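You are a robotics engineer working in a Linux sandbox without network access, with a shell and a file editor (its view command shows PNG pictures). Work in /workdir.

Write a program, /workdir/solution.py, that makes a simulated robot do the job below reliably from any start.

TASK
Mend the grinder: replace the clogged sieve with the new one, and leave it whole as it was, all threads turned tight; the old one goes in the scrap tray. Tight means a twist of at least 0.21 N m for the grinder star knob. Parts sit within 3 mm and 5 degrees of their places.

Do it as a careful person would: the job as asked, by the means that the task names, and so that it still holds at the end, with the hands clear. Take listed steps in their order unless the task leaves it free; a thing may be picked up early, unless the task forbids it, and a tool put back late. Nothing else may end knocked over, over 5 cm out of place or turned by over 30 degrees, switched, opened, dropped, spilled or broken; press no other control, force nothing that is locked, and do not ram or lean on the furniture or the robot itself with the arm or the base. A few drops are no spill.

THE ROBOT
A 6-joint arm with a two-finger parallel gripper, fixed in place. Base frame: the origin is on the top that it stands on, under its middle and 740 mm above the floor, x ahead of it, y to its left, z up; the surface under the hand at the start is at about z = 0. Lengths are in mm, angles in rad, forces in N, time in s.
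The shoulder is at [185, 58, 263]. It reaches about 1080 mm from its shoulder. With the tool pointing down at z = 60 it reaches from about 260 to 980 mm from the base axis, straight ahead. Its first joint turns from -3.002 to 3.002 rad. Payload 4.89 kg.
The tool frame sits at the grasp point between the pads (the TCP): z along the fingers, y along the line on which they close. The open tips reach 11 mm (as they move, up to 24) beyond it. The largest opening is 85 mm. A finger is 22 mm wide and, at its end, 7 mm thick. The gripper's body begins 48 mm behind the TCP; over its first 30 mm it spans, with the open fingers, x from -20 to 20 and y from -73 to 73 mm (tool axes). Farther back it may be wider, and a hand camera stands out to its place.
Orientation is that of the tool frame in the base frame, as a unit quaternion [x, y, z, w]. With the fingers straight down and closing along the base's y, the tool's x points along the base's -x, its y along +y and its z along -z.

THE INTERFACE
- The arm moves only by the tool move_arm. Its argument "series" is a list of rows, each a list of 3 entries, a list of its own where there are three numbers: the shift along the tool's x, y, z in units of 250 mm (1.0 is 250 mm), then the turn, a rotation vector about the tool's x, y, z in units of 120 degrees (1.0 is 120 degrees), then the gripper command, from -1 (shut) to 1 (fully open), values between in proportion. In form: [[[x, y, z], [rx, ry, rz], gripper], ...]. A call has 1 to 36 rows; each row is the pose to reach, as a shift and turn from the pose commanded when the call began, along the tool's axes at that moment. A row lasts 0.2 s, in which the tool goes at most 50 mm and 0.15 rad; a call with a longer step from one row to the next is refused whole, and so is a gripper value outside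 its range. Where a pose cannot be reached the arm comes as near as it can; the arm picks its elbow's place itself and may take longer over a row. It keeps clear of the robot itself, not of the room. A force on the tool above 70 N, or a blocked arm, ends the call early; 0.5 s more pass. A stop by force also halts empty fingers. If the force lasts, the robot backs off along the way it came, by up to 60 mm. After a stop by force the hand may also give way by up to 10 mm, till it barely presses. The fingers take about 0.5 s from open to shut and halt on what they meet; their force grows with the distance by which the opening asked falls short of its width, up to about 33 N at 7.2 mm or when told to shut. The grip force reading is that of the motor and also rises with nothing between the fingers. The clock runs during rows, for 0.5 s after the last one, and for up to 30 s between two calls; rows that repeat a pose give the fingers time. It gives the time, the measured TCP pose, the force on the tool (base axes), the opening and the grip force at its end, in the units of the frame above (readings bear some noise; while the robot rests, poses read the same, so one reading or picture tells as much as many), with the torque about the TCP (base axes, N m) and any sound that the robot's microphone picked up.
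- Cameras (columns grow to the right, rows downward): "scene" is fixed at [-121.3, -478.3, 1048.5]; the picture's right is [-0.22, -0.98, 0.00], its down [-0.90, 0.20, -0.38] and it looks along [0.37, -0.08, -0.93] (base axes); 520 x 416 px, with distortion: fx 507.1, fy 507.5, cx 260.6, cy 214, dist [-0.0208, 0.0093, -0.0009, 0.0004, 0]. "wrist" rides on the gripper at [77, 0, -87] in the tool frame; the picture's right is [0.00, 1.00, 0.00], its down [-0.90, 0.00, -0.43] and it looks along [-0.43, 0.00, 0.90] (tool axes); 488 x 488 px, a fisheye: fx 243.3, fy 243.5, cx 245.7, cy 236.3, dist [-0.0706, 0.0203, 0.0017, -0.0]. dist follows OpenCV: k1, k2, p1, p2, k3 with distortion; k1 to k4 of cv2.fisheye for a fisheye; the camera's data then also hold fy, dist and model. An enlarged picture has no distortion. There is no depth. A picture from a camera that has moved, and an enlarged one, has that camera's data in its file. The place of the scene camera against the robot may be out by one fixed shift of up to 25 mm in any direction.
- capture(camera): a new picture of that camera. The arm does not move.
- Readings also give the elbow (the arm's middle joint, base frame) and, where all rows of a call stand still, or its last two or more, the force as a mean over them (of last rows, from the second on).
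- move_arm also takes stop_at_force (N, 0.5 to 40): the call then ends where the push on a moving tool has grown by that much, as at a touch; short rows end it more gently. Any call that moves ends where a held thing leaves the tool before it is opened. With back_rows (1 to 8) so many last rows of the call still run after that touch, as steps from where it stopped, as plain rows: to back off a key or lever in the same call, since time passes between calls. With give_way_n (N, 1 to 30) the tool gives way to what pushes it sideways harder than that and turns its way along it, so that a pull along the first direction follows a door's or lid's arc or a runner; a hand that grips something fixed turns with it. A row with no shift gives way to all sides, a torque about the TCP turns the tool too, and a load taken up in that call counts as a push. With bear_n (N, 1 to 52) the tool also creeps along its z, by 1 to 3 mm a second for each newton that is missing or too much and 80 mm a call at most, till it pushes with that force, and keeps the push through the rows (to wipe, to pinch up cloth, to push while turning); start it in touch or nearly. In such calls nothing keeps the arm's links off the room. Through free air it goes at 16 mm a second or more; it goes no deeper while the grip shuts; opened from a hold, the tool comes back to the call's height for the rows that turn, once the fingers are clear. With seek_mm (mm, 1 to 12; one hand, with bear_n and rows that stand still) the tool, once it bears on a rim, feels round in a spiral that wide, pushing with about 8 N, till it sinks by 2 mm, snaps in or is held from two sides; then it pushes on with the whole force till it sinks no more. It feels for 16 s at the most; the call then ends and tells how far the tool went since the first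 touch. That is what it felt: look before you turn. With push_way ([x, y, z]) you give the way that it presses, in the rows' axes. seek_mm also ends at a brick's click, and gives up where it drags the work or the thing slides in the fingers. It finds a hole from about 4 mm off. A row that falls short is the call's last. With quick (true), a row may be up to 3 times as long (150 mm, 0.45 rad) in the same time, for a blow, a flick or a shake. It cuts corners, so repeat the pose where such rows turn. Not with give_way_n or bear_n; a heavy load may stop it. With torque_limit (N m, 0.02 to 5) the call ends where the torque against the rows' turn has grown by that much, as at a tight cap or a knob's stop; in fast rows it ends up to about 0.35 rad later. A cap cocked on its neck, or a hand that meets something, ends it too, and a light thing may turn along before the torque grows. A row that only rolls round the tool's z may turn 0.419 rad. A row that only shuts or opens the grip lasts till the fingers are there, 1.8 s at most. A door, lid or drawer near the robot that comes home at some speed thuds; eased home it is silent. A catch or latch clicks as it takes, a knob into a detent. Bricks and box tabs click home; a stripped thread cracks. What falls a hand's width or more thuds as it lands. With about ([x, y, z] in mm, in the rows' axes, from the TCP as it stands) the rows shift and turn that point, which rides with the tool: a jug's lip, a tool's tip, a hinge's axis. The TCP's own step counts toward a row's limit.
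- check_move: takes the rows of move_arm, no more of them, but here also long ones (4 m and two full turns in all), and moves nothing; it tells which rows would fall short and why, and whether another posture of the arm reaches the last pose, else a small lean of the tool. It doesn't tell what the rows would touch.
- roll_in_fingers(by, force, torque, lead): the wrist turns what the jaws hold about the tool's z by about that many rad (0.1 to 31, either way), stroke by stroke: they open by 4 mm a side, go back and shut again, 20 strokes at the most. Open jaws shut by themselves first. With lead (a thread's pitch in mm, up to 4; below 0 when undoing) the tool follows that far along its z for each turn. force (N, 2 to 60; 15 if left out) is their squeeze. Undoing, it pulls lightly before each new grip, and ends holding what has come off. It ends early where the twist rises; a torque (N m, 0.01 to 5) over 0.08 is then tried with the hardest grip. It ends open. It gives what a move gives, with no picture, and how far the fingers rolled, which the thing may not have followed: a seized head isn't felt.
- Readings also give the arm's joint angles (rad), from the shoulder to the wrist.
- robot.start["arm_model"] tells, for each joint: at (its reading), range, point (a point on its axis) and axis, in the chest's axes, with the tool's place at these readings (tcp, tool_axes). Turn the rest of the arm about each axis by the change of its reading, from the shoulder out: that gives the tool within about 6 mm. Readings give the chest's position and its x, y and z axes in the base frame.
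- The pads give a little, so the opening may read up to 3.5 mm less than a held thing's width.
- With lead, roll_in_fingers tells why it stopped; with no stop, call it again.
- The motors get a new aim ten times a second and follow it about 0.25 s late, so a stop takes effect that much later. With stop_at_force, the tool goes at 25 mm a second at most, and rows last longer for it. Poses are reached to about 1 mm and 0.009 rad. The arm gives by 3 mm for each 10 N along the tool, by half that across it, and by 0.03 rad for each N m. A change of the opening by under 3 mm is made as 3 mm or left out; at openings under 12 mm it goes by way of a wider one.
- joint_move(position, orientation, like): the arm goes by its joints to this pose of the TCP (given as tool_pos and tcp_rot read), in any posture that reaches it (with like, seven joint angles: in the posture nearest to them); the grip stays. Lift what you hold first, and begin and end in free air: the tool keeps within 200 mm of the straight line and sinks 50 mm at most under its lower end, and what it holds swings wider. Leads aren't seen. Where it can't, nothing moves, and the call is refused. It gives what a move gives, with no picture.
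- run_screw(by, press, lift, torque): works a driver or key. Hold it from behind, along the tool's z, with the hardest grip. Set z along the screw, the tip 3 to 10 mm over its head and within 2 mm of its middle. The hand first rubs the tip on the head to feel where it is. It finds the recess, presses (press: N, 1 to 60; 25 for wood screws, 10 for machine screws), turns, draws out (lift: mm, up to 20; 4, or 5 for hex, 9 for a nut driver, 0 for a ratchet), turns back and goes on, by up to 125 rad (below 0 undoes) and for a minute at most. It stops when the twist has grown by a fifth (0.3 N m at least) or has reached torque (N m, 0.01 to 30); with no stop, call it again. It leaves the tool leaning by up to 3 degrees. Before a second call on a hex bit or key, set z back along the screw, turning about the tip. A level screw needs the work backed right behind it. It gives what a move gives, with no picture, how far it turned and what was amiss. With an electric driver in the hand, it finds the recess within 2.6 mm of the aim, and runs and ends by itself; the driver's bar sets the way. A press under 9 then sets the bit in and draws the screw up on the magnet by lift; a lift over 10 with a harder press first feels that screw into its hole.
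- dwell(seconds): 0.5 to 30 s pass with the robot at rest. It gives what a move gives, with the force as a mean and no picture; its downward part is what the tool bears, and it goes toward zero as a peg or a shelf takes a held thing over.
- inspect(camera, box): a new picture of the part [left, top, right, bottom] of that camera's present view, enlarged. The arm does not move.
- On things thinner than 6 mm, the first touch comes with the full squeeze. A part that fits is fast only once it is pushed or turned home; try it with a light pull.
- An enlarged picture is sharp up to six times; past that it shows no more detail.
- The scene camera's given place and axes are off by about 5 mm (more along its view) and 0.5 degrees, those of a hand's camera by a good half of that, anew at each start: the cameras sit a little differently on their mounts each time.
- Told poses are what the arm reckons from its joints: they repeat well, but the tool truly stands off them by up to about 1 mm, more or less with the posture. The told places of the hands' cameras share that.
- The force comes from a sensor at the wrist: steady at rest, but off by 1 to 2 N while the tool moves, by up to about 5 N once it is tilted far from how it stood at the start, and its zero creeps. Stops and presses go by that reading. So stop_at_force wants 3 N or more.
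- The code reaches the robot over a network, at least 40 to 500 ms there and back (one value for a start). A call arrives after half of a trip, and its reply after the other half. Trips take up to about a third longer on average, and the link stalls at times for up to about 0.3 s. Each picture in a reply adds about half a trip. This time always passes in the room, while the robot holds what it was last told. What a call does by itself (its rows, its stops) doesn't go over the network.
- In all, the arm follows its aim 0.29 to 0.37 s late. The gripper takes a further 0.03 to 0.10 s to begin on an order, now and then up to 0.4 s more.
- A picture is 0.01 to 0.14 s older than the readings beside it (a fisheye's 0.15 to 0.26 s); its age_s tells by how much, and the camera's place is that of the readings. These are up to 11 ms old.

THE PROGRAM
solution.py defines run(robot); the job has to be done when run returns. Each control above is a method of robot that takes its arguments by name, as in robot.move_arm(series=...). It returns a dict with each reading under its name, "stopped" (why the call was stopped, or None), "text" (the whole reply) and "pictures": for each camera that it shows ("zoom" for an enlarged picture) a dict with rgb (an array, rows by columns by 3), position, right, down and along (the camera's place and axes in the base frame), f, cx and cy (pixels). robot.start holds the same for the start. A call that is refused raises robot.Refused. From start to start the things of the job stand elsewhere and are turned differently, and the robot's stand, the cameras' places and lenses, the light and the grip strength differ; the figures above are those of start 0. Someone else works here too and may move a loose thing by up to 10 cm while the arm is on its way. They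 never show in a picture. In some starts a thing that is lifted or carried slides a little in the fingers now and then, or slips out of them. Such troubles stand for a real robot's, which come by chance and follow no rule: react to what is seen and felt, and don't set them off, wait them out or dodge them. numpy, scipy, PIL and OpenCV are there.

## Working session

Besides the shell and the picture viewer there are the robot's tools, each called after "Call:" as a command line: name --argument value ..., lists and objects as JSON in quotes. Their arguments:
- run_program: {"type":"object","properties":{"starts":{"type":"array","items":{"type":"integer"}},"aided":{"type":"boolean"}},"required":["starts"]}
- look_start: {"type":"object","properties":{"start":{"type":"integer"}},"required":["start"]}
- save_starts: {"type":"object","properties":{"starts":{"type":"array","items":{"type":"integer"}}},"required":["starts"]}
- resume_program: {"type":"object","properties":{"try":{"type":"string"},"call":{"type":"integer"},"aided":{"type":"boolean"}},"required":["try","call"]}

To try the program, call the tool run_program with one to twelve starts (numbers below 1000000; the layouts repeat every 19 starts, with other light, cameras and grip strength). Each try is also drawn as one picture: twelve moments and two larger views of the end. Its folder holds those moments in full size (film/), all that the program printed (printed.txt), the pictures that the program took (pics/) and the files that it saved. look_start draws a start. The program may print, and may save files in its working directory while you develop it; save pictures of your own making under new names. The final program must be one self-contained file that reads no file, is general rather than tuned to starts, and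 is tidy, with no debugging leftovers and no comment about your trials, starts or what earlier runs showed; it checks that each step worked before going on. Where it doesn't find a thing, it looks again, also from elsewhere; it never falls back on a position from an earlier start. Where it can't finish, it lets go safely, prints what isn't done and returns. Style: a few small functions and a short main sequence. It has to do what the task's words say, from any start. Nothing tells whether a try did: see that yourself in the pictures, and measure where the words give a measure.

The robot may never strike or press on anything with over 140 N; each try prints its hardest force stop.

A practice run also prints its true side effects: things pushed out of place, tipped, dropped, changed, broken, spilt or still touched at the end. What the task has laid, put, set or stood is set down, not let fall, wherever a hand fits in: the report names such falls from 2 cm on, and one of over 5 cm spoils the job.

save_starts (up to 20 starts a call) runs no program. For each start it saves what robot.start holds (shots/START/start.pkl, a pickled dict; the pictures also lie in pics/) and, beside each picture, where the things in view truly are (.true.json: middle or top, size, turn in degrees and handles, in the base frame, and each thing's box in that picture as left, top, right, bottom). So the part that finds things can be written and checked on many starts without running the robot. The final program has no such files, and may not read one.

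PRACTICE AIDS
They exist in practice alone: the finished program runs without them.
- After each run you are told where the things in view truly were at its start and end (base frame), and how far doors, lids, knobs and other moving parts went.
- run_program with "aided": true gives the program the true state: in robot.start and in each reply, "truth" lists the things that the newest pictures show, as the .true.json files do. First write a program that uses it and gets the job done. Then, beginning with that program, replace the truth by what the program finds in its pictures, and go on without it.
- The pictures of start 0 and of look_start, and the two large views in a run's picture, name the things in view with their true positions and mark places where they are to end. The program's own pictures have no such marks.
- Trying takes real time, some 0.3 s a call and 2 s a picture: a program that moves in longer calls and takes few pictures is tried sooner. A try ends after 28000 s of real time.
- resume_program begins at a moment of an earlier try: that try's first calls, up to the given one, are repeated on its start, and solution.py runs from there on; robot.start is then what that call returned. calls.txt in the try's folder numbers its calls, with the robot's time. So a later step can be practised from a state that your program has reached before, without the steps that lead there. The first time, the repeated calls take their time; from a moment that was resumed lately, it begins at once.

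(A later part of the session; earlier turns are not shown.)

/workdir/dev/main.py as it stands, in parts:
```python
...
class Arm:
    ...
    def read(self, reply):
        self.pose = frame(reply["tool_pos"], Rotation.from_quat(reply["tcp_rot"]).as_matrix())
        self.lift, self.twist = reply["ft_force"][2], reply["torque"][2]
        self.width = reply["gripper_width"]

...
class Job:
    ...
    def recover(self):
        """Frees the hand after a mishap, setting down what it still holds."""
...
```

```bash
cd /workdir; sed -n 860,1304p dev/main.py
```

```text
        for middle in middles:
            if score < part.shape.likeness + CERTAIN:
                score, pose = best([(score, pose), self.scrutinize(part, middle)])[0]
        if pose is not None:
            part.pose = pose
        return pose is not None

    def lookouts(self, last):
        """Sets of views in which to search: from above the grinder, the last place and the bench around."""
        yield self.bench.views
        for place in (last, *(self.bench.axis + 250 * unit(np.arange(6) * np.pi / 3))):
            yield self.look_round(place, TRAVEL_Z, self.arm.look)

    def hunt(self, part):
        """Searches for a part that is not where it was last seen."""
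        bench, shape = self.bench, part.shape
        self.survey()
        half = UP * shape.height / 2
        if part.before:
            places = bench.hiding_places(part, bench.views)
            leads = spot_changes(part.before, bench.views, places + half, shape.radius, 5)
            leads.sort(key=lambda middle: np.linalg.norm((middle - part.middle)[:2]))
            if self.identify(part, [*leads, part.middle]):
                return
        turns = shape.turns(upright(0, heading(part.pose)), 4 if shape is KNOB else 12)
        for views in filter(None, self.lookouts(part.pose[:3, 3])):
            places = bench.hiding_places(part, views)
            leads = [pose for score, pose in search(views, shape.edges[::3], places, turns, 3) if score > 0.25]
            if not part.before and any(self.examine(part, pose) and self.examine(part) for pose in leads):
                return
            if self.identify(part, [pose[:3, 3] + half for pose in leads]):
                return
        raise Failure(f"the {part.name} was not found")

    def locate(self, part):
        if part.before or not self.examine(part):
            self.hunt(part)

    # Choosing grips and places

    def swing(self, place, outward):
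        """The least and greatest yaw of a stroke on the knob at this place."""
        wrist = self.arm.wrist(place, outward)
        return outward + max(-STROKE, wrist - WRIST_LIMIT), outward + min(STROKE, wrist + WRIST_LIMIT)

    def grip_yaw(self, part, pose):
        """The yaw, near the one that suits the part, that leaves the hand room at this pose."""
        arm, place = self.arm, pose[:3, 3] + UP * part.shape.grip
        if apart(pose, part.home) < 5:
            return np.mean(self.swing(place, part.yaw))
        near = self.bench.obstacles(part)
        near = near[np.linalg.norm(near[:, :2] - place[:2], axis=1) < 150]
        yaws = [arm.within_limit(place, part.yaw + a) for a in np.radians(np.arange(-180, 180, 5))]
        usual = arm.wrist(part.home[:3, 3], self.grip_yaw(part, part.home))
        return max(yaws, key=lambda yaw: room(near, downward(place, yaw), part.shape.width + GAP)
                   - 2 * abs(wrap(yaw - part.yaw)) - abs(arm.wrist(place, yaw) - usual))

    def free_place(self, part):
        """A pose on bare bench, well within reach and near the part's home or berth."""
        near = self.bench.berth if part.shape is COVER else part.home
        free, obstacles = self.bench.free_places(part, near), self.bench.obstacles(part)
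        for margin, farthest in ((110, 330), (70, 330), (35, np.inf)):
            places = free[np.linalg.norm(free - self.bench.axis, axis=1) < farthest]
            while len(places):
                pose = frame(places[0], part.pose[:3, :3])
                tool = downward(places[0] + UP * part.shape.grip, self.grip_yaw(part, pose))
                around = [frame(margin * unit(a)) @ tool for a in np.arange(8) * np.pi / 4]
                if room(obstacles, tool, part.shape.width + GAP) > 12 and self.arm.reaches(
                        at_height(tool, TRAVEL_Z), *around):
                    return pose
                places = places[np.linalg.norm(places - places[0], axis=1) > 25]
        raise Failure(f"there is no room to put the {part.name} down")

    # Handling parts

    def grasp(self, part, z):
        """Goes down round the part, which has just been examined, with open jaws."""
        arm = self.arm
        on_stud = part.shape is KNOB and self.bench.is_home(part)
        arm.jaws(part.shape.width + (7 if on_stud else GAP))
        grip = downward([*part.pose[:2, 3], z], heading(arm.aim))
        if not arm.go(raised(grip, 45), stop_at_force=8):
            arm.settle(raised(grip, 45))
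            if not arm.feel(-45, 6):
                return arm.settle(grip)
        raise Mishap(f"the fingers met something above the {part.name}")

    def holds(self, part):
        return abs(self.arm.width - part.shape.width) < 4

    def grip(self, part):
        self.arm.jaws(0)
        self.held, self.hold, part.before = part, np.linalg.inv(self.arm.pose) @ part.pose, self.bench.views

    def lift(self, part, height):
        if self.arm.feel(height, 20):
            self.arm.feel(-10, 15)
            self.arm.loosen()
            self.held = part.before = None
            raise Mishap(f"the {part.name} is stuck")

    def pick(self, part):
        """Takes the part, which has just been examined, and draws it off its place."""
        arm = self.arm
        self.grasp(part, part.pose[2, 3] + part.shape.grip)
        self.grip(part)
        if not self.holds(part):
            raise Mishap(f"the {part.name} is not in the fingers")
        self.lift(part, (apart(part.pose, part.home) < 8) * part.shape.socket + 8)

    def measure_hold(self, part):
        """Looks at how the part sits in the fingers, in which it may have slid."""
        shape, pose = part.shape, self.arm.pose @ self.hold
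        view = self.arm.zoom(pose[:3, 3] + UP * shape.height * 0.6, shape.radius + 15)
        places = np.array([grid(pose[:3, 3] + UP * z, 1.6, 0.8) for z in np.arange(-16, 3, 0.8)])
        turns = shape.turns(pose, 12) if shape is KNOB else [pose[:3, :3]]
        slack = np.array([1, 1, 2, 0.01, 0.01, 0.05 * bool(shape.fold)])
        _, pose = search([view], shape.edges[::2], places, turns)[0]
        score, pose = refine([view], shape.edges, pose, slack)
        if shape is COVER:
            score, pose = refine([view], shape.edges, spot_ears(view, pose), slack)
        if score < shape.match * 0.55 or not self.holds(part):
            raise Mishap(f"the {part.name} is askew in the fingers")
        self.hold = np.linalg.inv(self.arm.pose) @ pose

    def tool_for(self, target, yaw=None):
        """The tool pose that brings the held part to the target; with a yaw, the part may turn."""
        grip = np.linalg.inv(self.hold)
        return (target if yaw is None else upright(target[:3, 3], yaw - heading(grip))) @ grip

    def carry(self, part, goal, hang=0):
        """Carries the held part to the tool's goal, keeping just above what lies beneath it."""
        arm, obstacles = self.arm, self.bench.obstacles(part)
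        way = [arm.aim] + arm.line(arm.aim, at_height(goal, arm.aim[2, 3]), 16)
        need = np.array([headroom(obstacles, pose, part.shape.width, part.shape.radius, max(hang, self.hold[2, 3]))
                         for pose in way]) + CLEARANCE
        need[-1] = max(need[-1], goal[2, 3])
        need = np.minimum(np.maximum.accumulate(need), np.maximum.accumulate(need[::-1])[::-1])
        poses, level = [], arm.aim[2, 3]
        for a, b, z in zip(way, way[1:], np.maximum(need[:-1], need[1:])):
            poses += [at_height(a, z)] * 2 * int(abs(z - level) > 3) + [at_height(b, z)]
            level = z
        arm.go(*poses)

    def release(self, part, gap=GAP):
        self.arm.jaws(part.shape.width + gap)
        self.held = part.before = None
        self.arm.feel(30, 10)

    def set_down(self, part, target, yaw):
        arm, goal = self.arm, self.tool_for(target, yaw)
        self.carry(part, goal)
        arm.go(at_height(arm.aim, goal[2, 3] - 6), stop_at_force=4)
        if abs(arm.pose[2, 3] - goal[2, 3] - 7) > 11:
            raise Mishap(f"the {part.name} finds no footing")
        part.pose = upright(target[:3, 3], heading(arm.pose @ self.hold))
        self.release(part)

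    def insert(self, part):
        """Lowers the held part into its place, and feels round for that if it stands proud."""
        arm, shape = self.arm, part.shape
        yaw = self.grip_yaw(part, part.home) if shape in (KNOB, SIEVE) else None
        self.carry(part, self.tool_for(part.home, yaw))
        self.measure_hold(part)
        goal = self.tool_for(part.home, yaw)
        over = at_least(raised(goal, shape.socket + 6), arm.aim[2, 3])
        arm.go(over)
        arm.settle(over, self.hold[2, 3])
        if not arm.feel(goal[2, 3] + shape.socket + 4 - over[2, 3], 6):
            arm.settle(raised(goal, shape.socket + 4), self.hold[2, 3])
            arm.feel(-shape.socket - 11, 8)
        if arm.pose[2, 3] - goal[2, 3] > 2.5:
            arm.seek()
            arm.feel(-shape.socket, 6)
        if arm.pose[2, 3] - goal[2, 3] > 2.5:
            raise Mishap(f"the {part.name} does not go into its place")
        part.pose = part.home
        self.release(part, 7 if shape is KNOB else GAP)

    def has_swing_room(self, place, yaw, obstacles):
        """Whether the hand, with its camera toward yaw, may lean both ways above this place."""
        arm = self.arm
        along, across, z = ((obstacles - place * [1, 1, 0]) @ turn(UP * yaw)).T
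        barred = (np.abs(across) < 70) & (np.abs(along) < 150) & (z > np.abs(along) / 2 - 35)
        barred |= (np.hypot(along + 210, across) < 150) & (z > 80)
        tool = downward([*place[:2], 30], yaw)
        return abs(arm.wrist(place, yaw)) < 1.5 and not barred.any() and arm.reaches(
            raised(tool, 200), tilted(tool, -0.55), raised(tilted(tool, 1.05), 60),
            tilted(tool, 1.05) @ frame([0, 0, -90]), tilted(tool, 1.05), tool @ frame([-80, 0, -200]))

    def righting_place(self, part):
        """A (place, yaw) near the part at which the hand has the room to stand it up."""
        places, obstacles = self.bench.free_places(part, part.pose), self.bench.obstacles(part)
        while len(places):
            for wrist in (0.5, -0.5, 0.95, -0.95, 1.4, -1.4):
                yaw = heading(self.arm.above(places[0], 0, wrist))
                if self.has_swing_room(places[0], yaw, obstacles):
                    return places[0], yaw
            places = places[np.linalg.norm(places - places[0], axis=1) > 30]
        raise Failure(f"there is no room to stand the {part.name} up")

    def toppled_grip(self, part):
        """The (tool pose, width) that takes a toppled part, square to its axis if there is room."""
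        arm, shape, obstacles = self.arm, part.shape, self.bench.obstacles(part)
        tilt, top = lean(part.pose), bearing(part.pose[:3, 2])
        waist, width = part.point(shape.waist[0]), shape.waist[1]
        if tilt < 0.6:
            tool = downward(part.point(shape.grip), self.grip_yaw(part, upright(part.pose[:3, 3])))
            return frame(tool[:3, 3], leaning(top, tilt) @ tool[:3, :3]), shape.width
        floor, depth = placed(shape.body, part.pose)[:, 0, 2].min(), 6 if shape is COVER else 16
        tools = [downward(waist + UP * depth, arm.within_limit(waist, top + a)) for a in np.arange(48) * np.pi / 24]
        for tool in tools[::3] if tilt > 2.9 else tools[:1]:
            if self.has_swing_room(waist, heading(tool), obstacles):
                return at_least(tilted(tool, -0.52, depth), floor + 27), width
        if shape is COVER:
            return tilted(tools[0], -0.26, depth), width
        tool = max(tools, key=lambda tool: min(room(obstacles, tool, width + GAP), 4)
                   + 4 * np.cos(heading(tool) - top) ** 8)
        return at_least(tool, floor + 25), width

    def tip(self, part):
        """Takes a toppled part to where there is room and puts it down turned toward upright."""
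        arm = self.arm
        grip, width = self.toppled_grip(part)
        place, yaw = self.righting_place(part)
        start = grip @ frame([0, 0, -60])
        if not self.hover(downward(start[:3, 3], heading(start))):
            raise Mishap(f"the {part.name} is out of reach")
        arm.jaws(width + GAP)
        if not arm.go(start, stop_at_force=8):
            arm.settle(start, 16)
            arm.go(arm.aim @ frame([0, 0, 60]), stop_at_force=6)
        if np.linalg.norm((arm.pose - grip)[:3, 3]) > 5:
            raise Mishap(f"the fingers met something above the {part.name}")
        self.grip(part)
        if arm.width < 8:
            raise Mishap(f"the {part.name} is not in the fingers")
        self.lift(part, 30)
        arm.rise(0)
        top = (arm.aim @ self.hold)[:3, 2] @ turn(UP * heading(arm.aim))
        angle = min(np.arctan2(top[0], top[2]), 1.05) if top[2] > -0.8 else 1.05
        if angle < -0.6:
            yaw, angle = yaw + np.pi, 0
        goal = tilted(downward(place, yaw), angle, 16)
        goal = raised(goal, max(8 - placed(part.shape.edges, goal @ self.hold)[:, 0, 2].min(), 30))
        self.carry(part, downward(goal[:3, 3] + UP * 20, yaw), part.shape.radius + 25)
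        arm.go(raised(goal, 20))
        arm.feel(-60, 4)
        self.let_go()
        arm.go(arm.aim @ frame([0, 0, -50]))
        arm.rise(60)

    def stand_up(self, part):
        """Makes sure that the part, which has just been located, stands upright."""
        for _ in range(TRIES):
            if part.shape.stands(part.pose):
                return
            self.tip(part)
            self.locate(part)
        raise Mishap(f"the {part.name} does not stand up")

    def let_go(self):
        """Opens the fingers and notes about where their part has come down."""
        part, self.held = self.held, None
        if part is not None:
            pose = self.arm.pose @ self.hold
            x, y, _ = pose[:3] @ [0, 0, part.shape.height / 2, 1]
            part.pose = upright(self.bench.footings(np.array([[x, y, 0]])).mean(0), heading(pose))
        self.arm.loosen()

    def recover(self):
        """Frees the hand after a mishap, setting down what it still holds."""
        arm, part = self.arm, self.held
        if part is not None and self.holds(part) and self.hold[2, 2] < -0.95:
            arm.feel(part.shape.socket, 20)
            spot = self.free_place(part)
            return self.set_down(part, spot, self.grip_yaw(part, spot))
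        if part is not None and arm.width > 8:
            arm.feel(-arm.pose[2, 3], 4)
        self.let_go()
        arm.rise(np.clip(TRAVEL_Z - arm.pose[2, 3], 0, 50))
        arm.jaws(85)

    def repeat(self, step, *parts):
        """Does a step, recovering from mishaps in between."""
        trouble = None
        for _ in range(TRIES):
            try:
                if trouble:
                    self.recover()
                return step(*parts)
            except (Mishap, self.robot.Refused) as mishap:
                trouble = mishap
        raise Failure(str(trouble))

    # Threads

    def strokes(self, start, end, count, rows, **options):
        """Turns the knob by strokes from yaw start to yaw end; ends gripping it."""
        arm = self.arm
        place, gap = arm.aim[:3, 3], KNOB.width + 7
        way, yaw = [], start + wrap(heading(arm.aim) - start)
        for _ in range(count):
            way += [(downward(place, y), gap) for y in np.linspace(yaw, start, 3)]
            way += [(downward(place, y), 0) for y in [*np.linspace(start, end, rows + 1), end]]
            yaw = end
        return arm.follow(way, **options)

    def unscrew(self, knob):
        """Undoes the knob, which has just been examined, till a light pull lifts it."""
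        arm = self.arm
        knob.home = frame([*knob.pose[:2, 3], EAR_Z + THREAD], knob.home[:3, :3])
        low, high = self.swing(knob.home[:3, 3], knob.yaw)
        self.grasp(knob, STROKE_Z)
        for batch in range(1, 26):
            self.strokes(low, high, 5, 2)
            if not self.holds(knob):
                raise Mishap(f"the {knob.name} is not in the fingers")
            if batch * 5 * (high - low) > 9 * np.pi:
                rest = arm.lift
                arm.go(raised(arm.aim, 3))
                free = rest - arm.lift < 2.5
                arm.go(raised(arm.aim, -3))
                if free:
                    knob.pose = knob.home
                    return self.release(knob, 7)
        raise Mishap(f"the {knob.name} does not come loose")

    def wring(self, start, end):
        """Turns the knob on in small steps while the twist grows; True if it stood a steady twist of TIGHT."""
        arm, place = self.arm, self.arm.aim[:3, 3]
        arm.jaws(KNOB.width + 7)
        arm.go(downward(place, start))
        zero, peak = arm.twist, 0
        arm.jaws(0)
        for yaw in np.linspace(start, end, 17)[1:]:
            arm.go(downward(place, yaw))
            twist = arm.twist - zero
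            peak = max(peak, twist)
            if twist > FIRM or peak > max(twist, TIGHT):
                break
        return peak > TIGHT

    def tighten(self, knob):
        """Runs the knob, which has just been examined, down its thread and turns it tight."""
        low, high = self.swing(knob.home[:3, 3], knob.yaw)
        self.grasp(knob, STROKE_Z)
        for _ in range(25):
            if self.strokes(high, low, 4, 4, torque_limit=0.3) and self.wring(high, low):
                knob.pose = raised(knob.home, -THREAD)
                return self.release(knob, 7)
        raise Mishap(f"the {knob.name} does not tighten")

    # The steps

    def take_off(self, part):
        self.locate(part)
        if self.bench.is_home(part) and part.shape is KNOB:
            self.unscrew(part)
        self.stand_up(part)
        if part.pose[2, 3] > BOX_Z / 2:
            self.survey()
            spot = self.free_place(part)
            self.locate(part)
            self.pick(part)
            self.set_down(part, spot, self.grip_yaw(part, spot))
            self.locate(part)

    def aim_at_tray(self, part):
        """Looks at the tray from above; the jaws are to open along its long side."""
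        arm, bench = self.arm, self.bench
        self.survey()
        if bench.tray is None:
            raise Mishap("the scrap tray was not found")
        place = bench.tray[:3, 3]
        part.yaw = min(heading(bench.tray) + np.array([-0.5, 0.5]) * np.pi, key=lambda a: abs(arm.wrist(place, a)))
        arm.hop(downward(place + UP * TRAVEL_Z, part.yaw), TRAVEL_Z)
        tray = spot_tray(arm.look(), place)
        if tray is not None:
            bench.tray = tray

    def scrap(self, part):
        bench = self.bench
        self.aim_at_tray(part)
        self.locate(part)
        if not bench.is_scrapped(part):
            self.stand_up(part)
            self.pick(part)
            self.set_down(part, raised(bench.tray, TRAY_Z), part.yaw)
            self.aim_at_tray(part)
            if not (self.examine(part) and bench.is_scrapped(part)):
                raise Mishap(f"the {part.name} is not in the tray")

    def fit(self, part):
        bench = self.bench
        if part is bench.throat:
            part.home = frame([*bench.new.pose[:2, 3], THROAT_Z], part.home[:3, :3])
        self.survey()
        self.locate(part)
        if not bench.is_home(part):
            self.stand_up(part)
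            self.pick(part)
            self.insert(part)
            self.confirm(part)

    def fasten(self, knob):
        self.fit(knob)
        self.tighten(knob)
        self.confirm(knob)

    def confirm(self, part):
        if not (self.examine(part) and self.bench.is_home(part)):
            raise Mishap(f"the {part.name} is not in its place")

    def withdraw(self):
        """Lets go of anything still held, on a footing, and takes the hand clear."""
        arm = self.arm
        with suppress(Mishap, self.robot.Refused):
            if self.held is not None and arm.width > 8:
                arm.feel(-arm.pose[2, 3], 4)
        with suppress(Mishap, self.robot.Refused):
            self.let_go()
            arm.rise(max(TRAVEL_Z - arm.pose[2, 3], 0))
            if self.bench.axis is not None:
                arm.hop(arm.above(self.bench.axis, SURVEY_Z), SURVEY_Z)


def run(robot):
    job = Job(robot)
    bench = job.bench
    steps = [*[(job.take_off, part) for part in (*bench.knobs, bench.cover, bench.throat)],
             (job.scrap, bench.old),
             *[(job.fit, part) for part in (bench.new, bench.throat, bench.cover)],
             *[(job.fasten, knob) for knob in bench.knobs]]
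    try:
        job.repeat(job.measure)
        job.repeat(job.hunt, bench.new)
        while steps:
            job.repeat(*steps[0])
            steps.pop(0)
        print("The grinder is mended.")
    except Failure as failure:
        print(f"Stopped because {failure}. Not done:",
              "; ".join(f"{step.__name__.replace('_', ' ')} the {part.name}" for step, part in steps))
    job.withdraw()
```

```bash
cd /workdir; cat > dev/unused.py <<'EOF'
import ast, collections, re
src = open('/workdir/dev/main.py').read()
tree = ast.parse(src)
words = collections.Counter(re.findall(r'[A-Za-z_]\w*', src))
for n in ast.walk(tree):
    if isinstance(n, (ast.FunctionDef, ast.ClassDef)) and words[n.name] < 2:
        print('unused def', n.name)
    if isinstance(n, (ast.Import, ast.ImportFrom)):
        for a in n.names:
            if words[(a.asname or a.name)] < 2: print('unused import', a.name)
    if isinstance(n, ast.FunctionDef):
        stores = {x.id for x in ast.walk(n) if isinstance(x, ast.Name) and isinstance(x.ctx, ast.Store)}
        stores |= {a.arg for a in n.args.args}
        loads = {x.id for x in ast.walk(n) if isinstance(x, ast.Name) and isinstance(x.ctx, ast.Load)}
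        for s in stores - loads - {'_', 'self'}:
            print('unused local', n.name, s)
for n in tree.body:
    if isinstance(n, ast.Assign):
        for x in ast.walk(n.targets[0]):
            if isinstance(x, ast.Name) and words[x.id] < 2: print('unused const', x.id)
attrs = collections.Counter((x.attr, type(x.ctx).__name__) for x in ast.walk(tree) if isinstance(x, ast.Attribute))
for (a, c) in attrs:
    if c == 'Store' and (a, 'Load') not in attrs: print('unused attr', a)
print(max(n.end_lineno - n.lineno for n in ast.walk(tree) if isinstance(n, ast.FunctionDef)), 'longest function')
EOF
python3 dev/unused.py; grep -n -i -E "open\(|pickle|truth|print\(|start [0-9]|trial|debug|TODO" dev/main.py; cat dev/hook.py | head -130
```

```text
unused local pick arm
30 longest function
1300:        print("The grinder is mended.")
1302:        print(f"Stopped because {failure}. Not done:",


# ================= dev hook =================
import pickle as _pk, time as _tm, functools as _ft, traceback as _tb
_L=open('log.txt','w'); _S={'d':0,'n':0,'t':0,'truth':None,'calls':0}
def _f(x):
    if isinstance(x,Part): return x.name+'@'+_f(x.pose)
    if x is None: return '-'
    if isinstance(x,np.ndarray):
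        if x.shape==(4,4): return '<%.1f %.1f %.1f y%.1f l%.1f>'%(*x[:3,3],np.degrees(heading(x)),np.degrees(min(lean(x),np.pi-lean(x)) if abs(x[2,2])>0.9 else lean(x)))
        return str(np.round(x,3).tolist()) if x.size<13 else '..'
    if isinstance(x,(float,np.floating)): return '%.2f'%x
    if isinstance(x,View): return 'v%d'%getattr(x,'n',0)
    if isinstance(x,(list,tuple)): return '['+' '.join(_f(y) for y in x[:6])+']'
    if isinstance(x,(Job,Arm,Shape)): return ''
    return getattr(x,'__name__',None) or str(x)
def _w(s): _L.write('%7.1f %s%s\n'%(_S['t'],' '*_S['d'],s)); _L.flush()
def _wrap(fn,pre=True,skip=0):
    @_ft.wraps(fn)
    def g(*a,**k):
        if pre: _w('> '+fn.__name__+' '+' '.join(_f(x) for x in a))
        _S['d']+=1
        try: r=fn(*a,**k)
        except (Mishap,Failure) as e:
            _S['d']-=1; _w('! %s %s: %s'%(fn.__name__,type(e).__name__,e))
            if not hasattr(e,'told'): e.told=1; print(int(_S['t']),'#%d'%_S['calls'],fn.__name__,str(e)[:60])
            raise
        _S['d']-=1
        if r is not None or not pre: _w('= '+fn.__name__+' '+('' if pre else ' '.join(_f(x) for x in a[:1]))+' -> '+_f(r))
        return r
    return g
for _n,_v in list(vars(Job).items()):
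    if callable(_v) and _n[0]!='_' and _n not in('swing','grip_yaw','aim_at_tray','tool_for','holds','repeat','strokes','hover','look_round','lookouts','has_swing_room','identify','lift') and not isinstance(_v,staticmethod): setattr(Job,_n,_wrap(_v))
_q={'q':0}
def _quiet(fn):
    def g(*a,**k):
        _q['q']+=1; t=_tm.process_time()
        try: r=fn(*a,**k)
        finally: _q['q']-=1
        if not _q['q']: _w('= %s %s -> %s (%.0fs)'%(fn.__name__,_f(a[0]),_f(r),_tm.process_time()-t))
        return r
    return g
for _n in ('refine','calibrate','search','spot_lying','spot_changes','spot_grinder'): globals()[_n]=_quiet(globals()[_n])
_hv=Job.hover
def _hover(s,g):
    r=_hv(s,g)
    if not r: _w('hover refused '+_f(g))
    return r
Job.hover=_hover
_rp=Job.repeat
def _repeat(s,step,*pp):
    b,a=s.bench,s.arm; _S['step']=_S.get('step',-1)+1
    if _S['step']<_S.get('skip',0): return
    if b.views and 'skip' not in _S:
        s.robot.dwell(seconds=0.5)
        _pk.dump(dict(step=_S['step'],b={k:getattr(b,k) for k in('grinder','axis','tray','places','bare','once_bare')},views=[v.camera for v in b.views],parts=[(p.home,p.pose,p.yaw) for p in b.parts],
          a={k:getattr(a,k) for k in('aim','plumb','opening','pivot','offset','lens_pose','mount')},lens=a.lens.camera),open('state%d.pkl'%_S['calls'],'wb'))
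        _w('STATE %d step %d %s %s'%(_S['calls'],_S['step'],step.__name__,pp and pp[0].name))
    return _rp(s,step,*pp)
Job.repeat=_repeat
def _restore(path):
    d=_pk.load(open(path,'rb')); _S['skip']=d['step']
    def init(s,robot):
        s.robot=robot; s.held=s.hold=None; a=s.arm=Arm.__new__(Arm); a.robot=robot; a.read(robot.dwell(seconds=0.5)); vars(a).update(d['a']); a.lens=View(d['lens'])
        b=s.bench=Bench(); vars(b).update(d['b']); b.views=[View(c,a.mount) for c in d['views']]
        for p,x in zip(b.parts,d["parts"]): p.home,p.pose,p.yaw=x
    Job.__init__=init
for _n in ('settle',):
    def _mk(fn):
        def g(s,goal,*a):
            c=_S['calls']; fn(s,goal,*a); _w('settle %d miss %s'%(_S['calls']-c,_f(np.round((goal-s.pose)[:3]@[0,0,a[0] if a else 0,1],1))))
        return g
    setattr(Arm,_n,_mk(getattr(Arm,_n)))
_fo0=Arm.follow
def _fo1(s,way,**o):
    a=s.aim
    try: return _fo0(s,way,**o)
    except Mishap as m:
        if 'out of reach' in str(m): _w('#%d short: %s -> %s at %s | %s'%(_S['calls'],_f(a),_f(way[-1][0]),_f(s.pose),_S['text'].replace('\n',' ')[:520]))
        raise
Arm.follow=_fo1
_wr0=Job.wring
def _wr1(s,*a):
    T=[]; g=s.arm.go
    def go(*p,**k): r=g(*p,**k); T.append(int(100*s.arm.twist)); return r
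    s.arm.go=go
    try: return _wr0(s,*a)
    finally: del s.arm.go; _w('twists %s'%T)
Job.wring=_wr1
_vi=View.__init__
def _init(s,picture,mount=np.zeros(6)):
    _vi(s,picture,mount)
    if _q['q']: return
    _S['n']+=1; s.n=_S['n']
    _pk.dump({'pictures':{'p':picture},'mount':mount,'truth':_S['truth'],'tool':_S.get('tool')},open('v%03d.pkl'%s.n,'wb'))
    if _S['truth'] and _S.get('tool') is not None:
        p=np.array(_S['tool'][0]); T=[t for t in _S['truth'] if 'centre' in t and t['name']!='leaflet']
        T.sort(key=lambda t:np.hypot(*(t['centre']-p)[:2])+0.3*abs(t['centre'][2]-p[2]))
        _w('view %d truth %s'%(s.n,[(t['name'][-7:],t['centre'],t['yaw'],t['tilt']) for t in T[:2]]))
View.__init__=_init
class _Spy:
    def __init__(s,r): s._r=r; s.start=r.start; s.Refused=r.Refused
    def __getattr__(s,n):
        def call(**k):
            r=getattr(s._r,n)(**k); _S['calls']+=1; _S['t']=r.get('clock',_S['t']); _S['truth']=r.get('truth'); _S['text']=r.get('text')
            if n=='check_move' and 'fall short' in r['text']: _w('#%d check %d rows: %s'%(_S['calls'],len(k['series']),r['text'][:_S.get('ck',160)].replace('\n',' ')))
            if 'tool_pos' in r:
                _S['tool']=(r['tool_pos'],r['tcp_rot']); o={a:b for a,b in k.items() if a!='series'}
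                snd=[l for l in r['text'].split('\n') if 'sound' in l or 'heard' in l]
                if o or r['stopped'] or snd or n!='move_arm' or _S.get('w')!=round(r['gripper_width']/5):
                    _w('#%d %s %s p%s F%s T%.2f w%.1f %s %s'%(_S['calls'],n[:4],o or '',r['tool_pos'],r['ft_force'],r['torque'][2],r['gripper_width'],(r['stopped'] or '')[:60],snd or ''))
                _S['w']=round(r['gripper_width']/5)
            return r
        return call
_run=run
def run(robot):
    t0=_tm.time()
    try: _run(_Spy(robot))
    except Exception: _w(_tb.format_exc()); print(_tb.format_exc()[-400:])
    print('end',_S['t'],'calls',_S['calls'],'real',int(_tm.time()-t0))
```

```bash
cd /workdir; python3 - <<'EOF'
p='dev/main.py'
s=open(p).read()
a='''        """Takes the part, which has just been examined, and draws it off its place."""
        arm = self.arm
'''
assert s.count(a)==1
s=s.replace(a,'''        """Takes the part, which has just been examined, and draws it off its place."""
''')
a='''                if trouble:
                    self.recover()
'''
assert s.count(a)==1
s=s.replace(a,'''                if trouble:
                    print(f"Trying again: {trouble}")
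                    self.recover()
''')
open(p,'w').write(s)
EOF
python3 dev/unused.py; cp dev/main.py dev/main_v5.py; cp dev/main.py solution.py; python3 -c "import solution"; ls runs | tail -5; ls start0 start0/pics
```

```text
30 longest function
046_start179
046_start180
046_start181
046_start182
046_start183
start0:
pics

start0/pics:
000_scene.json
000_scene.png
000_wrist.json
000_wrist.png
```

View /workdir/start0/pics/000_scene.png

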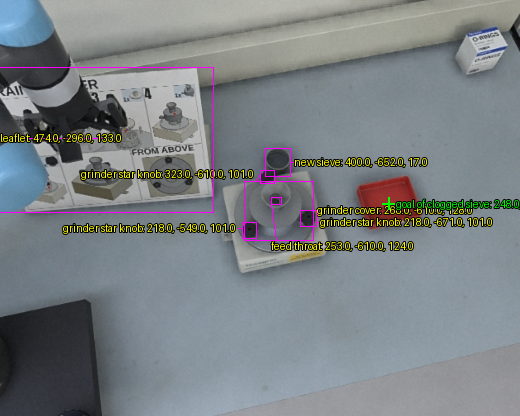

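Call:
run_program --starts '[184,185,186,187,188,189,190,191,192,193,194,195]' --aided false

```text
start 184: the program ran to its end; ended at 1968 s after 814 calls; force stops 0; side effects: none; picture: runs/047_start184/film.png
truly, at the start (base frame, mm): new sieve middle [438.0, -609.0, 17.0], turned -25.0 degrees; grinder cover middle [218.0, -560.0, 128.0], turned -90.0 degrees; grinder star knob middle [273.0, -560.0, 101.0], turned -90.0 degrees; grinder star knob middle [168.0, -499.0, 101.0], turned -90.0 degrees; grinder star knob middle [168.0, -621.0, 101.0], turned -90.0 degrees; scrap tray top [198.0, -820.0, 4.0], turned -90.0 degrees
truly, at the end (base frame, mm): feed throat middle [203.0, -560.0, 124.0], turned -90.0 degrees; grinder cover middle [218.0, -561.0, 128.0], turned -90.0 degrees; grinder star knob middle [273.0, -560.0, 100.0], turned -39.0 degrees; grinder star knob middle [168.0, -499.0, 100.0], turned -27.0 degrees; grinder star knob middle [168.0, -621.0, 100.0], turned 16.0 degrees; clogged sieve middle [198.0, -821.0, 21.0], turned -90.0 degrees; scrap tray top [198.0, -820.0, 4.0], turned -90.0 degrees; scrap tray middle [198.0, -820.0, 14.0], turned -90.0 degrees; leaflet middle [331.0, -236.0, 133.0], turned -104.0 degrees
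The grinder is mended.

start 185: the program ran to its end; ended at 1843 s after 811 calls; force stops 0; side effects: none; picture: runs/047_start185/film.png
truly, at the start (base frame, mm): new sieve middle [506.0, -494.0, 17.0], turned 96.0 degrees; feed throat middle [540.0, -252.0, 124.0], turned -45.0 degrees; grinder cover middle [550.0, -242.0, 128.0], turned -45.0 degrees; grinder star knob middle [589.0, -203.0, 101.0], turned -45.0 degrees; grinder star knob middle [472.0, -234.0, 101.0], turned -45.0 degrees; grinder star knob middle [558.0, -320.0, 101.0], turned -45.0 degrees; scrap tray top [720.0, -440.0, 4.0], turned -45.0 degrees
truly, at the end (base frame, mm): feed throat middle [539.0, -253.0, 124.0], turned -46.0 degrees; grinder cover middle [550.0, -242.0, 128.0], turned -45.0 degrees; grinder star knob middle [589.0, -203.0, 100.0], turned 14.0 degrees; grinder star knob middle [472.0, -234.0, 100.0], turned 0.0 degrees; grinder star knob middle [558.0, -320.0, 100.0], turned -71.0 degrees; clogged sieve middle [720.0, -442.0, 21.0], turned -45.0 degrees; scrap tray top [720.0, -440.0, 4.0], turned -45.0 degrees; scrap tray middle [720.0, -440.0, 14.0], turned -45.0 degrees; leaflet middle [512.0, 117.0, 133.0], turned -39.0 degrees
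The grinder is mended.

start 186: the program ran to its end; ended at 3117 s after 1474 calls; force stops 0; side effects: none; picture: runs/047_start186/film.png
truly, at the start (base frame, mm): new sieve middle [809.0, -212.0, 17.0], turned -12.0 degrees; grinder cover middle [590.0, -268.0, 128.0], turned -180.0 degrees; grinder star knob middle [590.0, -323.0, 101.0], turned -180.0 degrees; grinder star knob middle [651.0, -218.0, 101.0], turned -180.0 degrees; grinder star knob middle [529.0, -218.0, 101.0], turned -180.0 degrees; scrap tray top [330.0, -248.0, 4.0], turned -180.0 degrees; scrap tray middle [330.0, -248.0, 14.0], turned -180.0 degrees
truly, at the end (base frame, mm): feed throat middle [590.0, -253.0, 124.0], turned 180.0 degrees; grinder cover middle [591.0, -268.0, 128.0], turned -180.0 degrees; grinder star knob middle [590.0, -323.0, 100.0], turned -95.0 degrees; grinder star knob middle [651.0, -218.0, 100.0], turned 73.0 degrees; grinder star knob middle [529.0, -218.0, 100.0], turned -95.0 degrees; clogged sieve middle [331.0, -248.0, 21.0], turned -179.0 degrees; scrap tray top [330.0, -248.0, 4.0], turned -180.0 degrees; scrap tray middle [330.0, -248.0, 14.0], turned -180.0 degrees
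Trying again: stopped in row 8: the held thing left the tool; the commanded pose is now the measured one
Trying again: the star knob 1 does not stand up
The grinder is mended.

start 187: the program ran to its end; ended at 1880 s after 834 calls; force stops 0; side effects: none; picture: runs/047_start187/film.png
truly, at the start (base frame, mm): new sieve middle [398.0, -606.0, 17.0], turned 155.0 degrees; grinder cover middle [218.0, -560.0, 128.0], turned -90.0 degrees; grinder star knob middle [273.0, -560.0, 101.0], turned -90.0 degrees; grinder star knob middle [168.0, -499.0, 101.0], turned -90.0 degrees; grinder star knob middle [168.0, -621.0, 101.0], turned -90.0 degrees; scrap tray top [198.0, -820.0, 4.0], turned -90.0 degrees; leaflet middle [365.0, -243.0, 133.0], turned -75.0 degrees
truly, at the end (base frame, mm): feed throat middle [203.0, -561.0, 124.0], turned -90.0 degrees; grinder cover middle [218.0, -560.0, 128.0], turned -90.0 degrees; grinder star knob middle [273.0, -560.0, 100.0], turned -61.0 degrees; grinder star knob middle [168.0, -499.0, 100.0], turned -72.0 degrees; grinder star knob middle [168.0, -621.0, 100.0], turned -11.0 degrees; clogged sieve middle [197.0, -820.0, 21.0], turned -90.0 degrees; scrap tray top [198.0, -820.0, 4.0], turned -90.0 degrees; scrap tray middle [198.0, -820.0, 14.0], turned -90.0 degrees; leaflet middle [365.0, -243.0, 133.0], turned -75.0 degrees
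The grinder is mended.

start 188: the program ran to its end; ended at 2061 s after 786 calls; force stops 0; side effects: none; picture: runs/047_start188/film.png
truly, at the start (base frame, mm): new sieve middle [839.0, -120.0, 17.0], turned 130.0 degrees; feed throat middle [590.0, -253.0, 124.0], turned -180.0 degrees; grinder cover middle [590.0, -268.0, 128.0], turned -180.0 degrees; grinder star knob middle [590.0, -323.0, 101.0], turned -180.0 degrees; grinder star knob middle [651.0, -218.0, 101.0], turned -180.0 degrees; grinder star knob middle [529.0, -218.0, 101.0], turned -180.0 degrees; scrap tray top [330.0, -248.0, 4.0], turned -180.0 degrees
truly, at the end (base frame, mm): feed throat middle [591.0, -253.0, 124.0], turned -180.0 degrees; grinder cover middle [591.0, -268.0, 128.0], turned -180.0 degrees; grinder star knob middle [590.0, -323.0, 100.0], turned -121.0 degrees; grinder star knob middle [651.0, -218.0, 100.0], turned 68.0 degrees; grinder star knob middle [529.0, -218.0, 100.0], turned -150.0 degrees; clogged sieve middle [331.0, -247.0, 21.0], turned -179.0 degrees; scrap tray top [330.0, -248.0, 4.0], turned -180.0 degrees; scrap tray middle [330.0, -248.0, 14.0], turned -180.0 degrees
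The grinder is mended.

start 189: the program ran to its end; ended at 2039 s after 780 calls; force stops 0; side effects: none; picture: runs/047_start189/film.png
truly, at the start (base frame, mm): new sieve middle [465.0, -290.0, 17.0], turned 121.0 degrees; grinder cover middle [621.0, -242.0, 128.0], turned -45.0 degrees; grinder star knob middle [660.0, -203.0, 101.0], turned -45.0 degrees; grinder star knob middle [543.0, -234.0, 101.0], turned -45.0 degrees; grinder star knob middle [628.0, -320.0, 101.0], turned -45.0 degrees; scrap tray top [791.0, -440.0, 4.0], turned -45.0 degrees; leaflet middle [537.0, 117.0, 133.0], turned -43.0 degrees
truly, at the end (base frame, mm): feed throat middle [611.0, -253.0, 124.0], turned -45.0 degrees; grinder cover middle [621.0, -242.0, 128.0], turned -45.0 degrees; grinder star knob middle [660.0, -203.0, 100.0], turned 144.0 degrees; grinder star knob middle [543.0, -234.0, 100.0], turned 132.0 degrees; grinder star knob middle [628.0, -320.0, 100.0], turned 122.0 degrees; clogged sieve middle [790.0, -441.0, 21.0], turned -45.0 degrees; scrap tray top [791.0, -440.0, 4.0], turned -45.0 degrees; scrap tray middle [791.0, -440.0, 14.0], turned -45.0 degrees; leaflet middle [537.0, 117.0, 133.0], turned -43.0 degrees
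The grinder is mended.

start 190: the program ran to its end; ended at 2072 s after 917 calls; force stops 0; side effects: none; picture: runs/047_start190/film.png
truly, at the start (base frame, mm): new sieve middle [400.0, -652.0, 17.0], turned 114.0 degrees; grinder cover middle [268.0, -610.0, 128.0], turned -90.0 degrees; grinder star knob middle [323.0, -610.0, 101.0], turned -90.0 degrees; grinder star knob middle [218.0, -549.0, 101.0], turned -90.0 degrees; grinder star knob middle [218.0, -671.0, 101.0], turned -90.0 degrees; scrap tray top [248.0, -870.0, 4.0], turned -90.0 degrees; leaflet middle [474.0, -296.0, 133.0], turned -97.0 degrees
truly, at the end (base frame, mm): feed throat middle [253.0, -610.0, 124.0], turned -91.0 degrees; grinder cover middle [269.0, -610.0, 128.0], turned -90.0 degrees; grinder star knob middle [323.0, -610.0, 100.0], turned -12.0 degrees; grinder star knob middle [218.0, -549.0, 100.0], turned -13.0 degrees; grinder star knob middle [218.0, -671.0, 100.0], turned -16.0 degrees; clogged sieve middle [246.0, -869.0, 21.0], turned -90.0 degrees; scrap tray top [248.0, -870.0, 4.0], turned -90.0 degrees; scrap tray middle [248.0, -870.0, 14.0], turned -90.0 degrees
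Trying again: the feed throat is not in the fingers
The grinder is mended.

start 191: the program ran to its end; ended at 2022 s after 921 calls; force stops 0; side effects: none; picture: runs/047_start191/film.png
truly, at the start (base frame, mm): new sieve middle [475.0, -111.0, 17.0], turned -14.0 degrees; feed throat middle [610.0, -252.0, 124.0], turned -45.0 degrees; grinder cover middle [621.0, -242.0, 128.0], turned -45.0 degrees; grinder star knob middle [660.0, -203.0, 101.0], turned -45.0 degrees; grinder star knob middle [543.0, -234.0, 101.0], turned -45.0 degrees; grinder star knob middle [628.0, -320.0, 101.0], turned -45.0 degrees; scrap tray top [791.0, -440.0, 4.0], turned -45.0 degrees; leaflet middle [618.0, 113.0, 133.0], turned -42.0 degrees
truly, at the end (base frame, mm): feed throat middle [611.0, -252.0, 124.0], turned -45.0 degrees; grinder cover middle [621.0, -241.0, 128.0], turned -45.0 degrees; grinder star knob middle [660.0, -203.0, 100.0], turned -120.0 degrees; grinder star knob middle [543.0, -234.0, 100.0], turned 28.0 degrees; grinder star knob middle [628.0, -320.0, 100.0], turned 8.0 degrees; clogged sieve middle [788.0, -441.0, 21.0], turned -45.0 degrees; scrap tray top [791.0, -440.0, 4.0], turned -45.0 degrees; scrap tray middle [791.0, -440.0, 14.0], turned -45.0 degrees; leaflet middle [618.0, 113.0, 133.0], turned -42.0 degrees
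The grinder is mended.

start 192: the program ran to its end; ended at 1843 s after 811 calls; force stops 0; side effects: none; picture: runs/047_start192/film.png
truly, at the start (base frame, mm): new sieve middle [481.0, 88.0, 17.0], turned -158.0 degrees; grinder cover middle [610.0, 168.0, 128.0], turned 0.0 degrees; grinder star knob middle [610.0, 223.0, 101.0], turned 0.0 degrees; grinder star knob middle [549.0, 118.0, 101.0], turned 0.0 degrees; grinder star knob middle [671.0, 118.0, 101.0], turned 0.0 degrees; scrap tray top [870.0, 148.0, 4.0], turned 0.0 degrees
truly, at the end (base frame, mm): feed throat middle [609.0, 153.0, 124.0], turned 0.0 degrees; grinder cover middle [610.0, 168.0, 128.0], turned 0.0 degrees; grinder star knob middle [610.0, 223.0, 100.0], turned -101.0 degrees; grinder star knob middle [549.0, 118.0, 100.0], turned 57.0 degrees; grinder star knob middle [671.0, 118.0, 100.0], turned 110.0 degrees; clogged sieve middle [869.0, 146.0, 21.0], turned 0.0 degrees; scrap tray top [870.0, 148.0, 4.0], turned 0.0 degrees; leaflet middle [353.0, 369.0, 133.0], turned -1.0 degrees; scrap tray middle [870.0, 148.0, 14.0], turned 0.0 degrees
The grinder is mended.

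start 193: the program ran to its end; ended at 1985 s after 815 calls; force stops 0; side effects: none; picture: runs/047_start193/film.png
truly, at the start (base frame, mm): new sieve middle [256.0, -263.0, 17.0], turned 65.0 degrees; feed throat middle [203.0, -510.0, 124.0], turned -90.0 degrees; grinder cover middle [218.0, -510.0, 128.0], turned -90.0 degrees; grinder star knob middle [273.0, -510.0, 101.0], turned -90.0 degrees; grinder star knob middle [168.0, -449.0, 101.0], turned -90.0 degrees; grinder star knob middle [168.0, -571.0, 101.0], turned -90.0 degrees; scrap tray top [198.0, -770.0, 4.0], turned -90.0 degrees
truly, at the end (base frame, mm): feed throat middle [202.0, -510.0, 124.0], turned -90.0 degrees; grinder cover middle [218.0, -511.0, 128.0], turned -90.0 degrees; grinder star knob middle [273.0, -510.0, 100.0], turned 75.0 degrees; grinder star knob middle [168.0, -449.0, 100.0], turned -99.0 degrees; grinder star knob middle [168.0, -571.0, 100.0], turned -106.0 degrees; clogged sieve middle [200.0, -770.0, 21.0], turned -90.0 degrees; scrap tray top [198.0, -770.0, 4.0], turned -90.0 degrees; scrap tray middle [198.0, -770.0, 14.0], turned -90.0 degrees
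The grinder is mended.

start 194: the program ran to its end; ended at 2321 s after 991 calls; force stops 0; side effects: none; picture: runs/047_start194/film.png
truly, at the start (base frame, mm): new sieve middle [221.0, -400.0, 17.0], turned 174.0 degrees; feed throat middle [253.0, -610.0, 124.0], turned -90.0 degrees; grinder cover middle [268.0, -610.0, 128.0], turned -90.0 degrees; grinder star knob middle [323.0, -610.0, 101.0], turned -90.0 degrees; grinder star knob middle [218.0, -549.0, 101.0], turned -90.0 degrees; grinder star knob middle [218.0, -671.0, 101.0], turned -90.0 degrees; scrap tray top [248.0, -870.0, 4.0], turned -90.0 degrees; leaflet middle [535.0, -351.0, 133.0], turned -91.0 degrees
truly, at the end (base frame, mm): feed throat middle [254.0, -610.0, 124.0], turned -91.0 degrees; grinder cover middle [268.0, -610.0, 128.0], turned -90.0 degrees; grinder star knob middle [323.0, -610.0, 100.0], turned -21.0 degrees; grinder star knob middle [218.0, -549.0, 100.0], turned -179.0 degrees; grinder star knob middle [218.0, -671.0, 100.0], turned -37.0 degrees; clogged sieve middle [249.0, -872.0, 21.0], turned -90.0 degrees; scrap tray top [248.0, -871.0, 4.0], turned -90.0 degrees; scrap tray middle [248.0, -871.0, 14.0], turned -90.0 degrees
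Trying again: stopped in row 4: the held thing left the tool; the commanded pose is now the measured one
The grinder is mended.

start 195: the program ran to its end; ended at 1874 s after 789 calls; force stops 0; side effects: none; picture: runs/047_start195/film.png
truly, at the start (base frame, mm): new sieve middle [291.0, -298.0, 17.0], turned -119.0 degrees; grinder cover middle [268.0, -610.0, 128.0], turned -90.0 degrees; grinder star knob middle [323.0, -610.0, 101.0], turned -90.0 degrees; grinder star knob middle [218.0, -549.0, 101.0], turned -90.0 degrees; grinder star knob middle [218.0, -671.0, 101.0], turned -90.0 degrees; scrap tray top [248.0, -870.0, 4.0], turned -90.0 degrees; leaflet middle [513.0, -439.0, 133.0], turned -90.0 degrees
truly, at the end (base frame, mm): feed throat middle [253.0, -610.0, 124.0], turned -91.0 degrees; grinder cover middle [267.0, -610.0, 128.0], turned -90.0 degrees; grinder star knob middle [323.0, -610.0, 100.0], turned -58.0 degrees; grinder star knob middle [218.0, -549.0, 100.0], turned -57.0 degrees; grinder star knob middle [218.0, -671.0, 100.0], turned -59.0 degrees; clogged sieve middle [246.0, -870.0, 21.0], turned -84.0 degrees; scrap tray top [248.0, -870.0, 4.0], turned -90.0 degrees; leaflet middle [513.0, -439.0, 133.0], turned -90.0 degrees; scrap tray middle [248.0, -870.0, 14.0], turned -90.0 degrees
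The grinder is mended.
```

View /workdir/runs/047_start186/film.png

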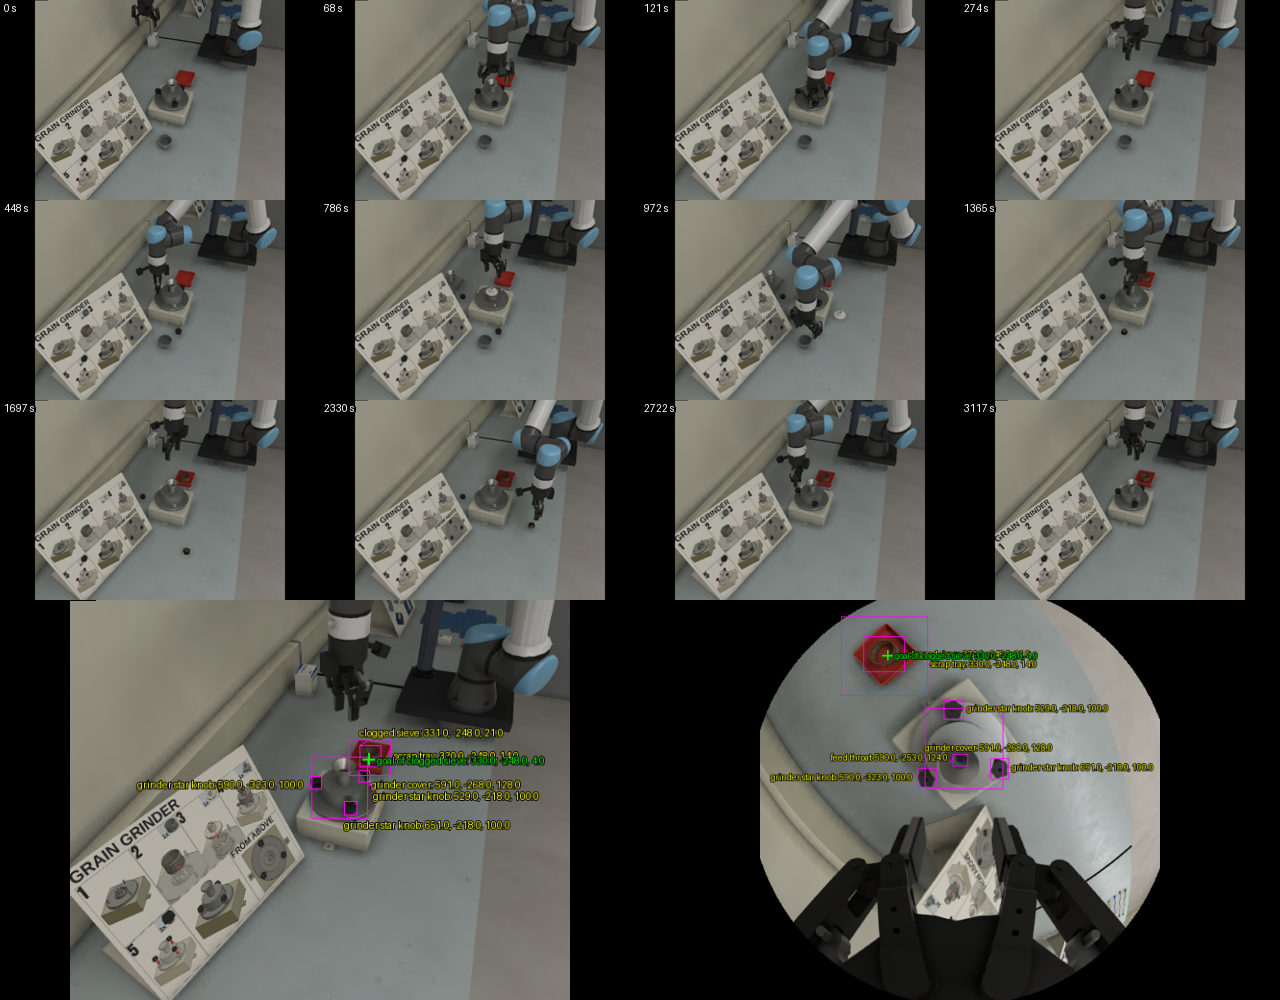

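```bash
cd /workdir/runs; ls 047_start186 | head; ls 047_start186/pics | wc -l; head -c 1200 047_start186/calls.txt; echo; for s in 186 190 194; do echo == $s; cat 047_start$s/printed.txt; grep -n -i -E "left the tool|thud|sound|heard" 047_start$s/calls.txt | cut -c1-260 | head -20; done
```

```text
calls.txt
film
film.png
pics
printed.txt
solution.py
364
1 0.2 s capture
2 3.8 s check_move
3 5.2 s move_arm
4 7.5 s move_arm
5 8.7 s move_arm
6 8.9 s capture
7 11.4 s check_move
8 12.6 s move_arm
9 14.2 s move_arm
10 15.3 s move_arm
11 15.5 s capture
12 18.1 s check_move
13 19.2 s move_arm
14 20.8 s move_arm
15 22.0 s move_arm
16 22.2 s capture
17 24.8 s check_move
18 26.0 s move_arm
19 28.2 s move_arm
20 29.6 s move_arm
21 29.8 s capture
22 33.1 s move_arm
23 37.5 s move_arm
24 38.7 s move_arm
25 38.9 s inspect
26 40.1 s move_arm
27 41.5 s move_arm
28 42.9 s move_arm
29 43.1 s inspect
30 44.6 s move_arm
31 48.6 s move_arm
32 49.7 s move_arm
33 49.9 s inspect
34 51.2 s move_arm
35 52.6 s move_arm
36 54.0 s move_arm
37 54.2 s inspect
38 55.7 s move_arm
39 59.6 s move_arm
40 60.9 s move_arm
41 61.0 s inspect
42 62.3 s move_arm
43 63.7 s move_arm
44 65.1 s move_arm
45 65.3 s inspect
46 68.3 s move_arm
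47 69.5 s move_arm
48 70.6 s move_arm
49 72.2 s move_arm
50 73.4 s move_arm
51 73.6 s capture
52 74.9 s move_arm
53 79.1 s move_arm
54 80.2 s move_arm
55 80.5 s capture
56 81.7 s move_arm
57 85.9 s move_arm
58 87.1 s move_arm
59 87.3 s capture
60 89.7 s check_move
61 90.9 s move_arm
62 94.7 s move_arm
63 96.2 s move_arm
64 96.4 s inspect
65 9
== 186
Trying again: stopped in row 8: the held thing left the tool; the commanded pose is now the measured one
Trying again: the star knob 1 does not stand up
The grinder is mended.
== 190
Trying again: the feed throat is not in the fingers
The grinder is mended.
== 194
Trying again: stopped in row 4: the held thing left the tool; the commanded pose is now the measured one
The grinder is mended.
```

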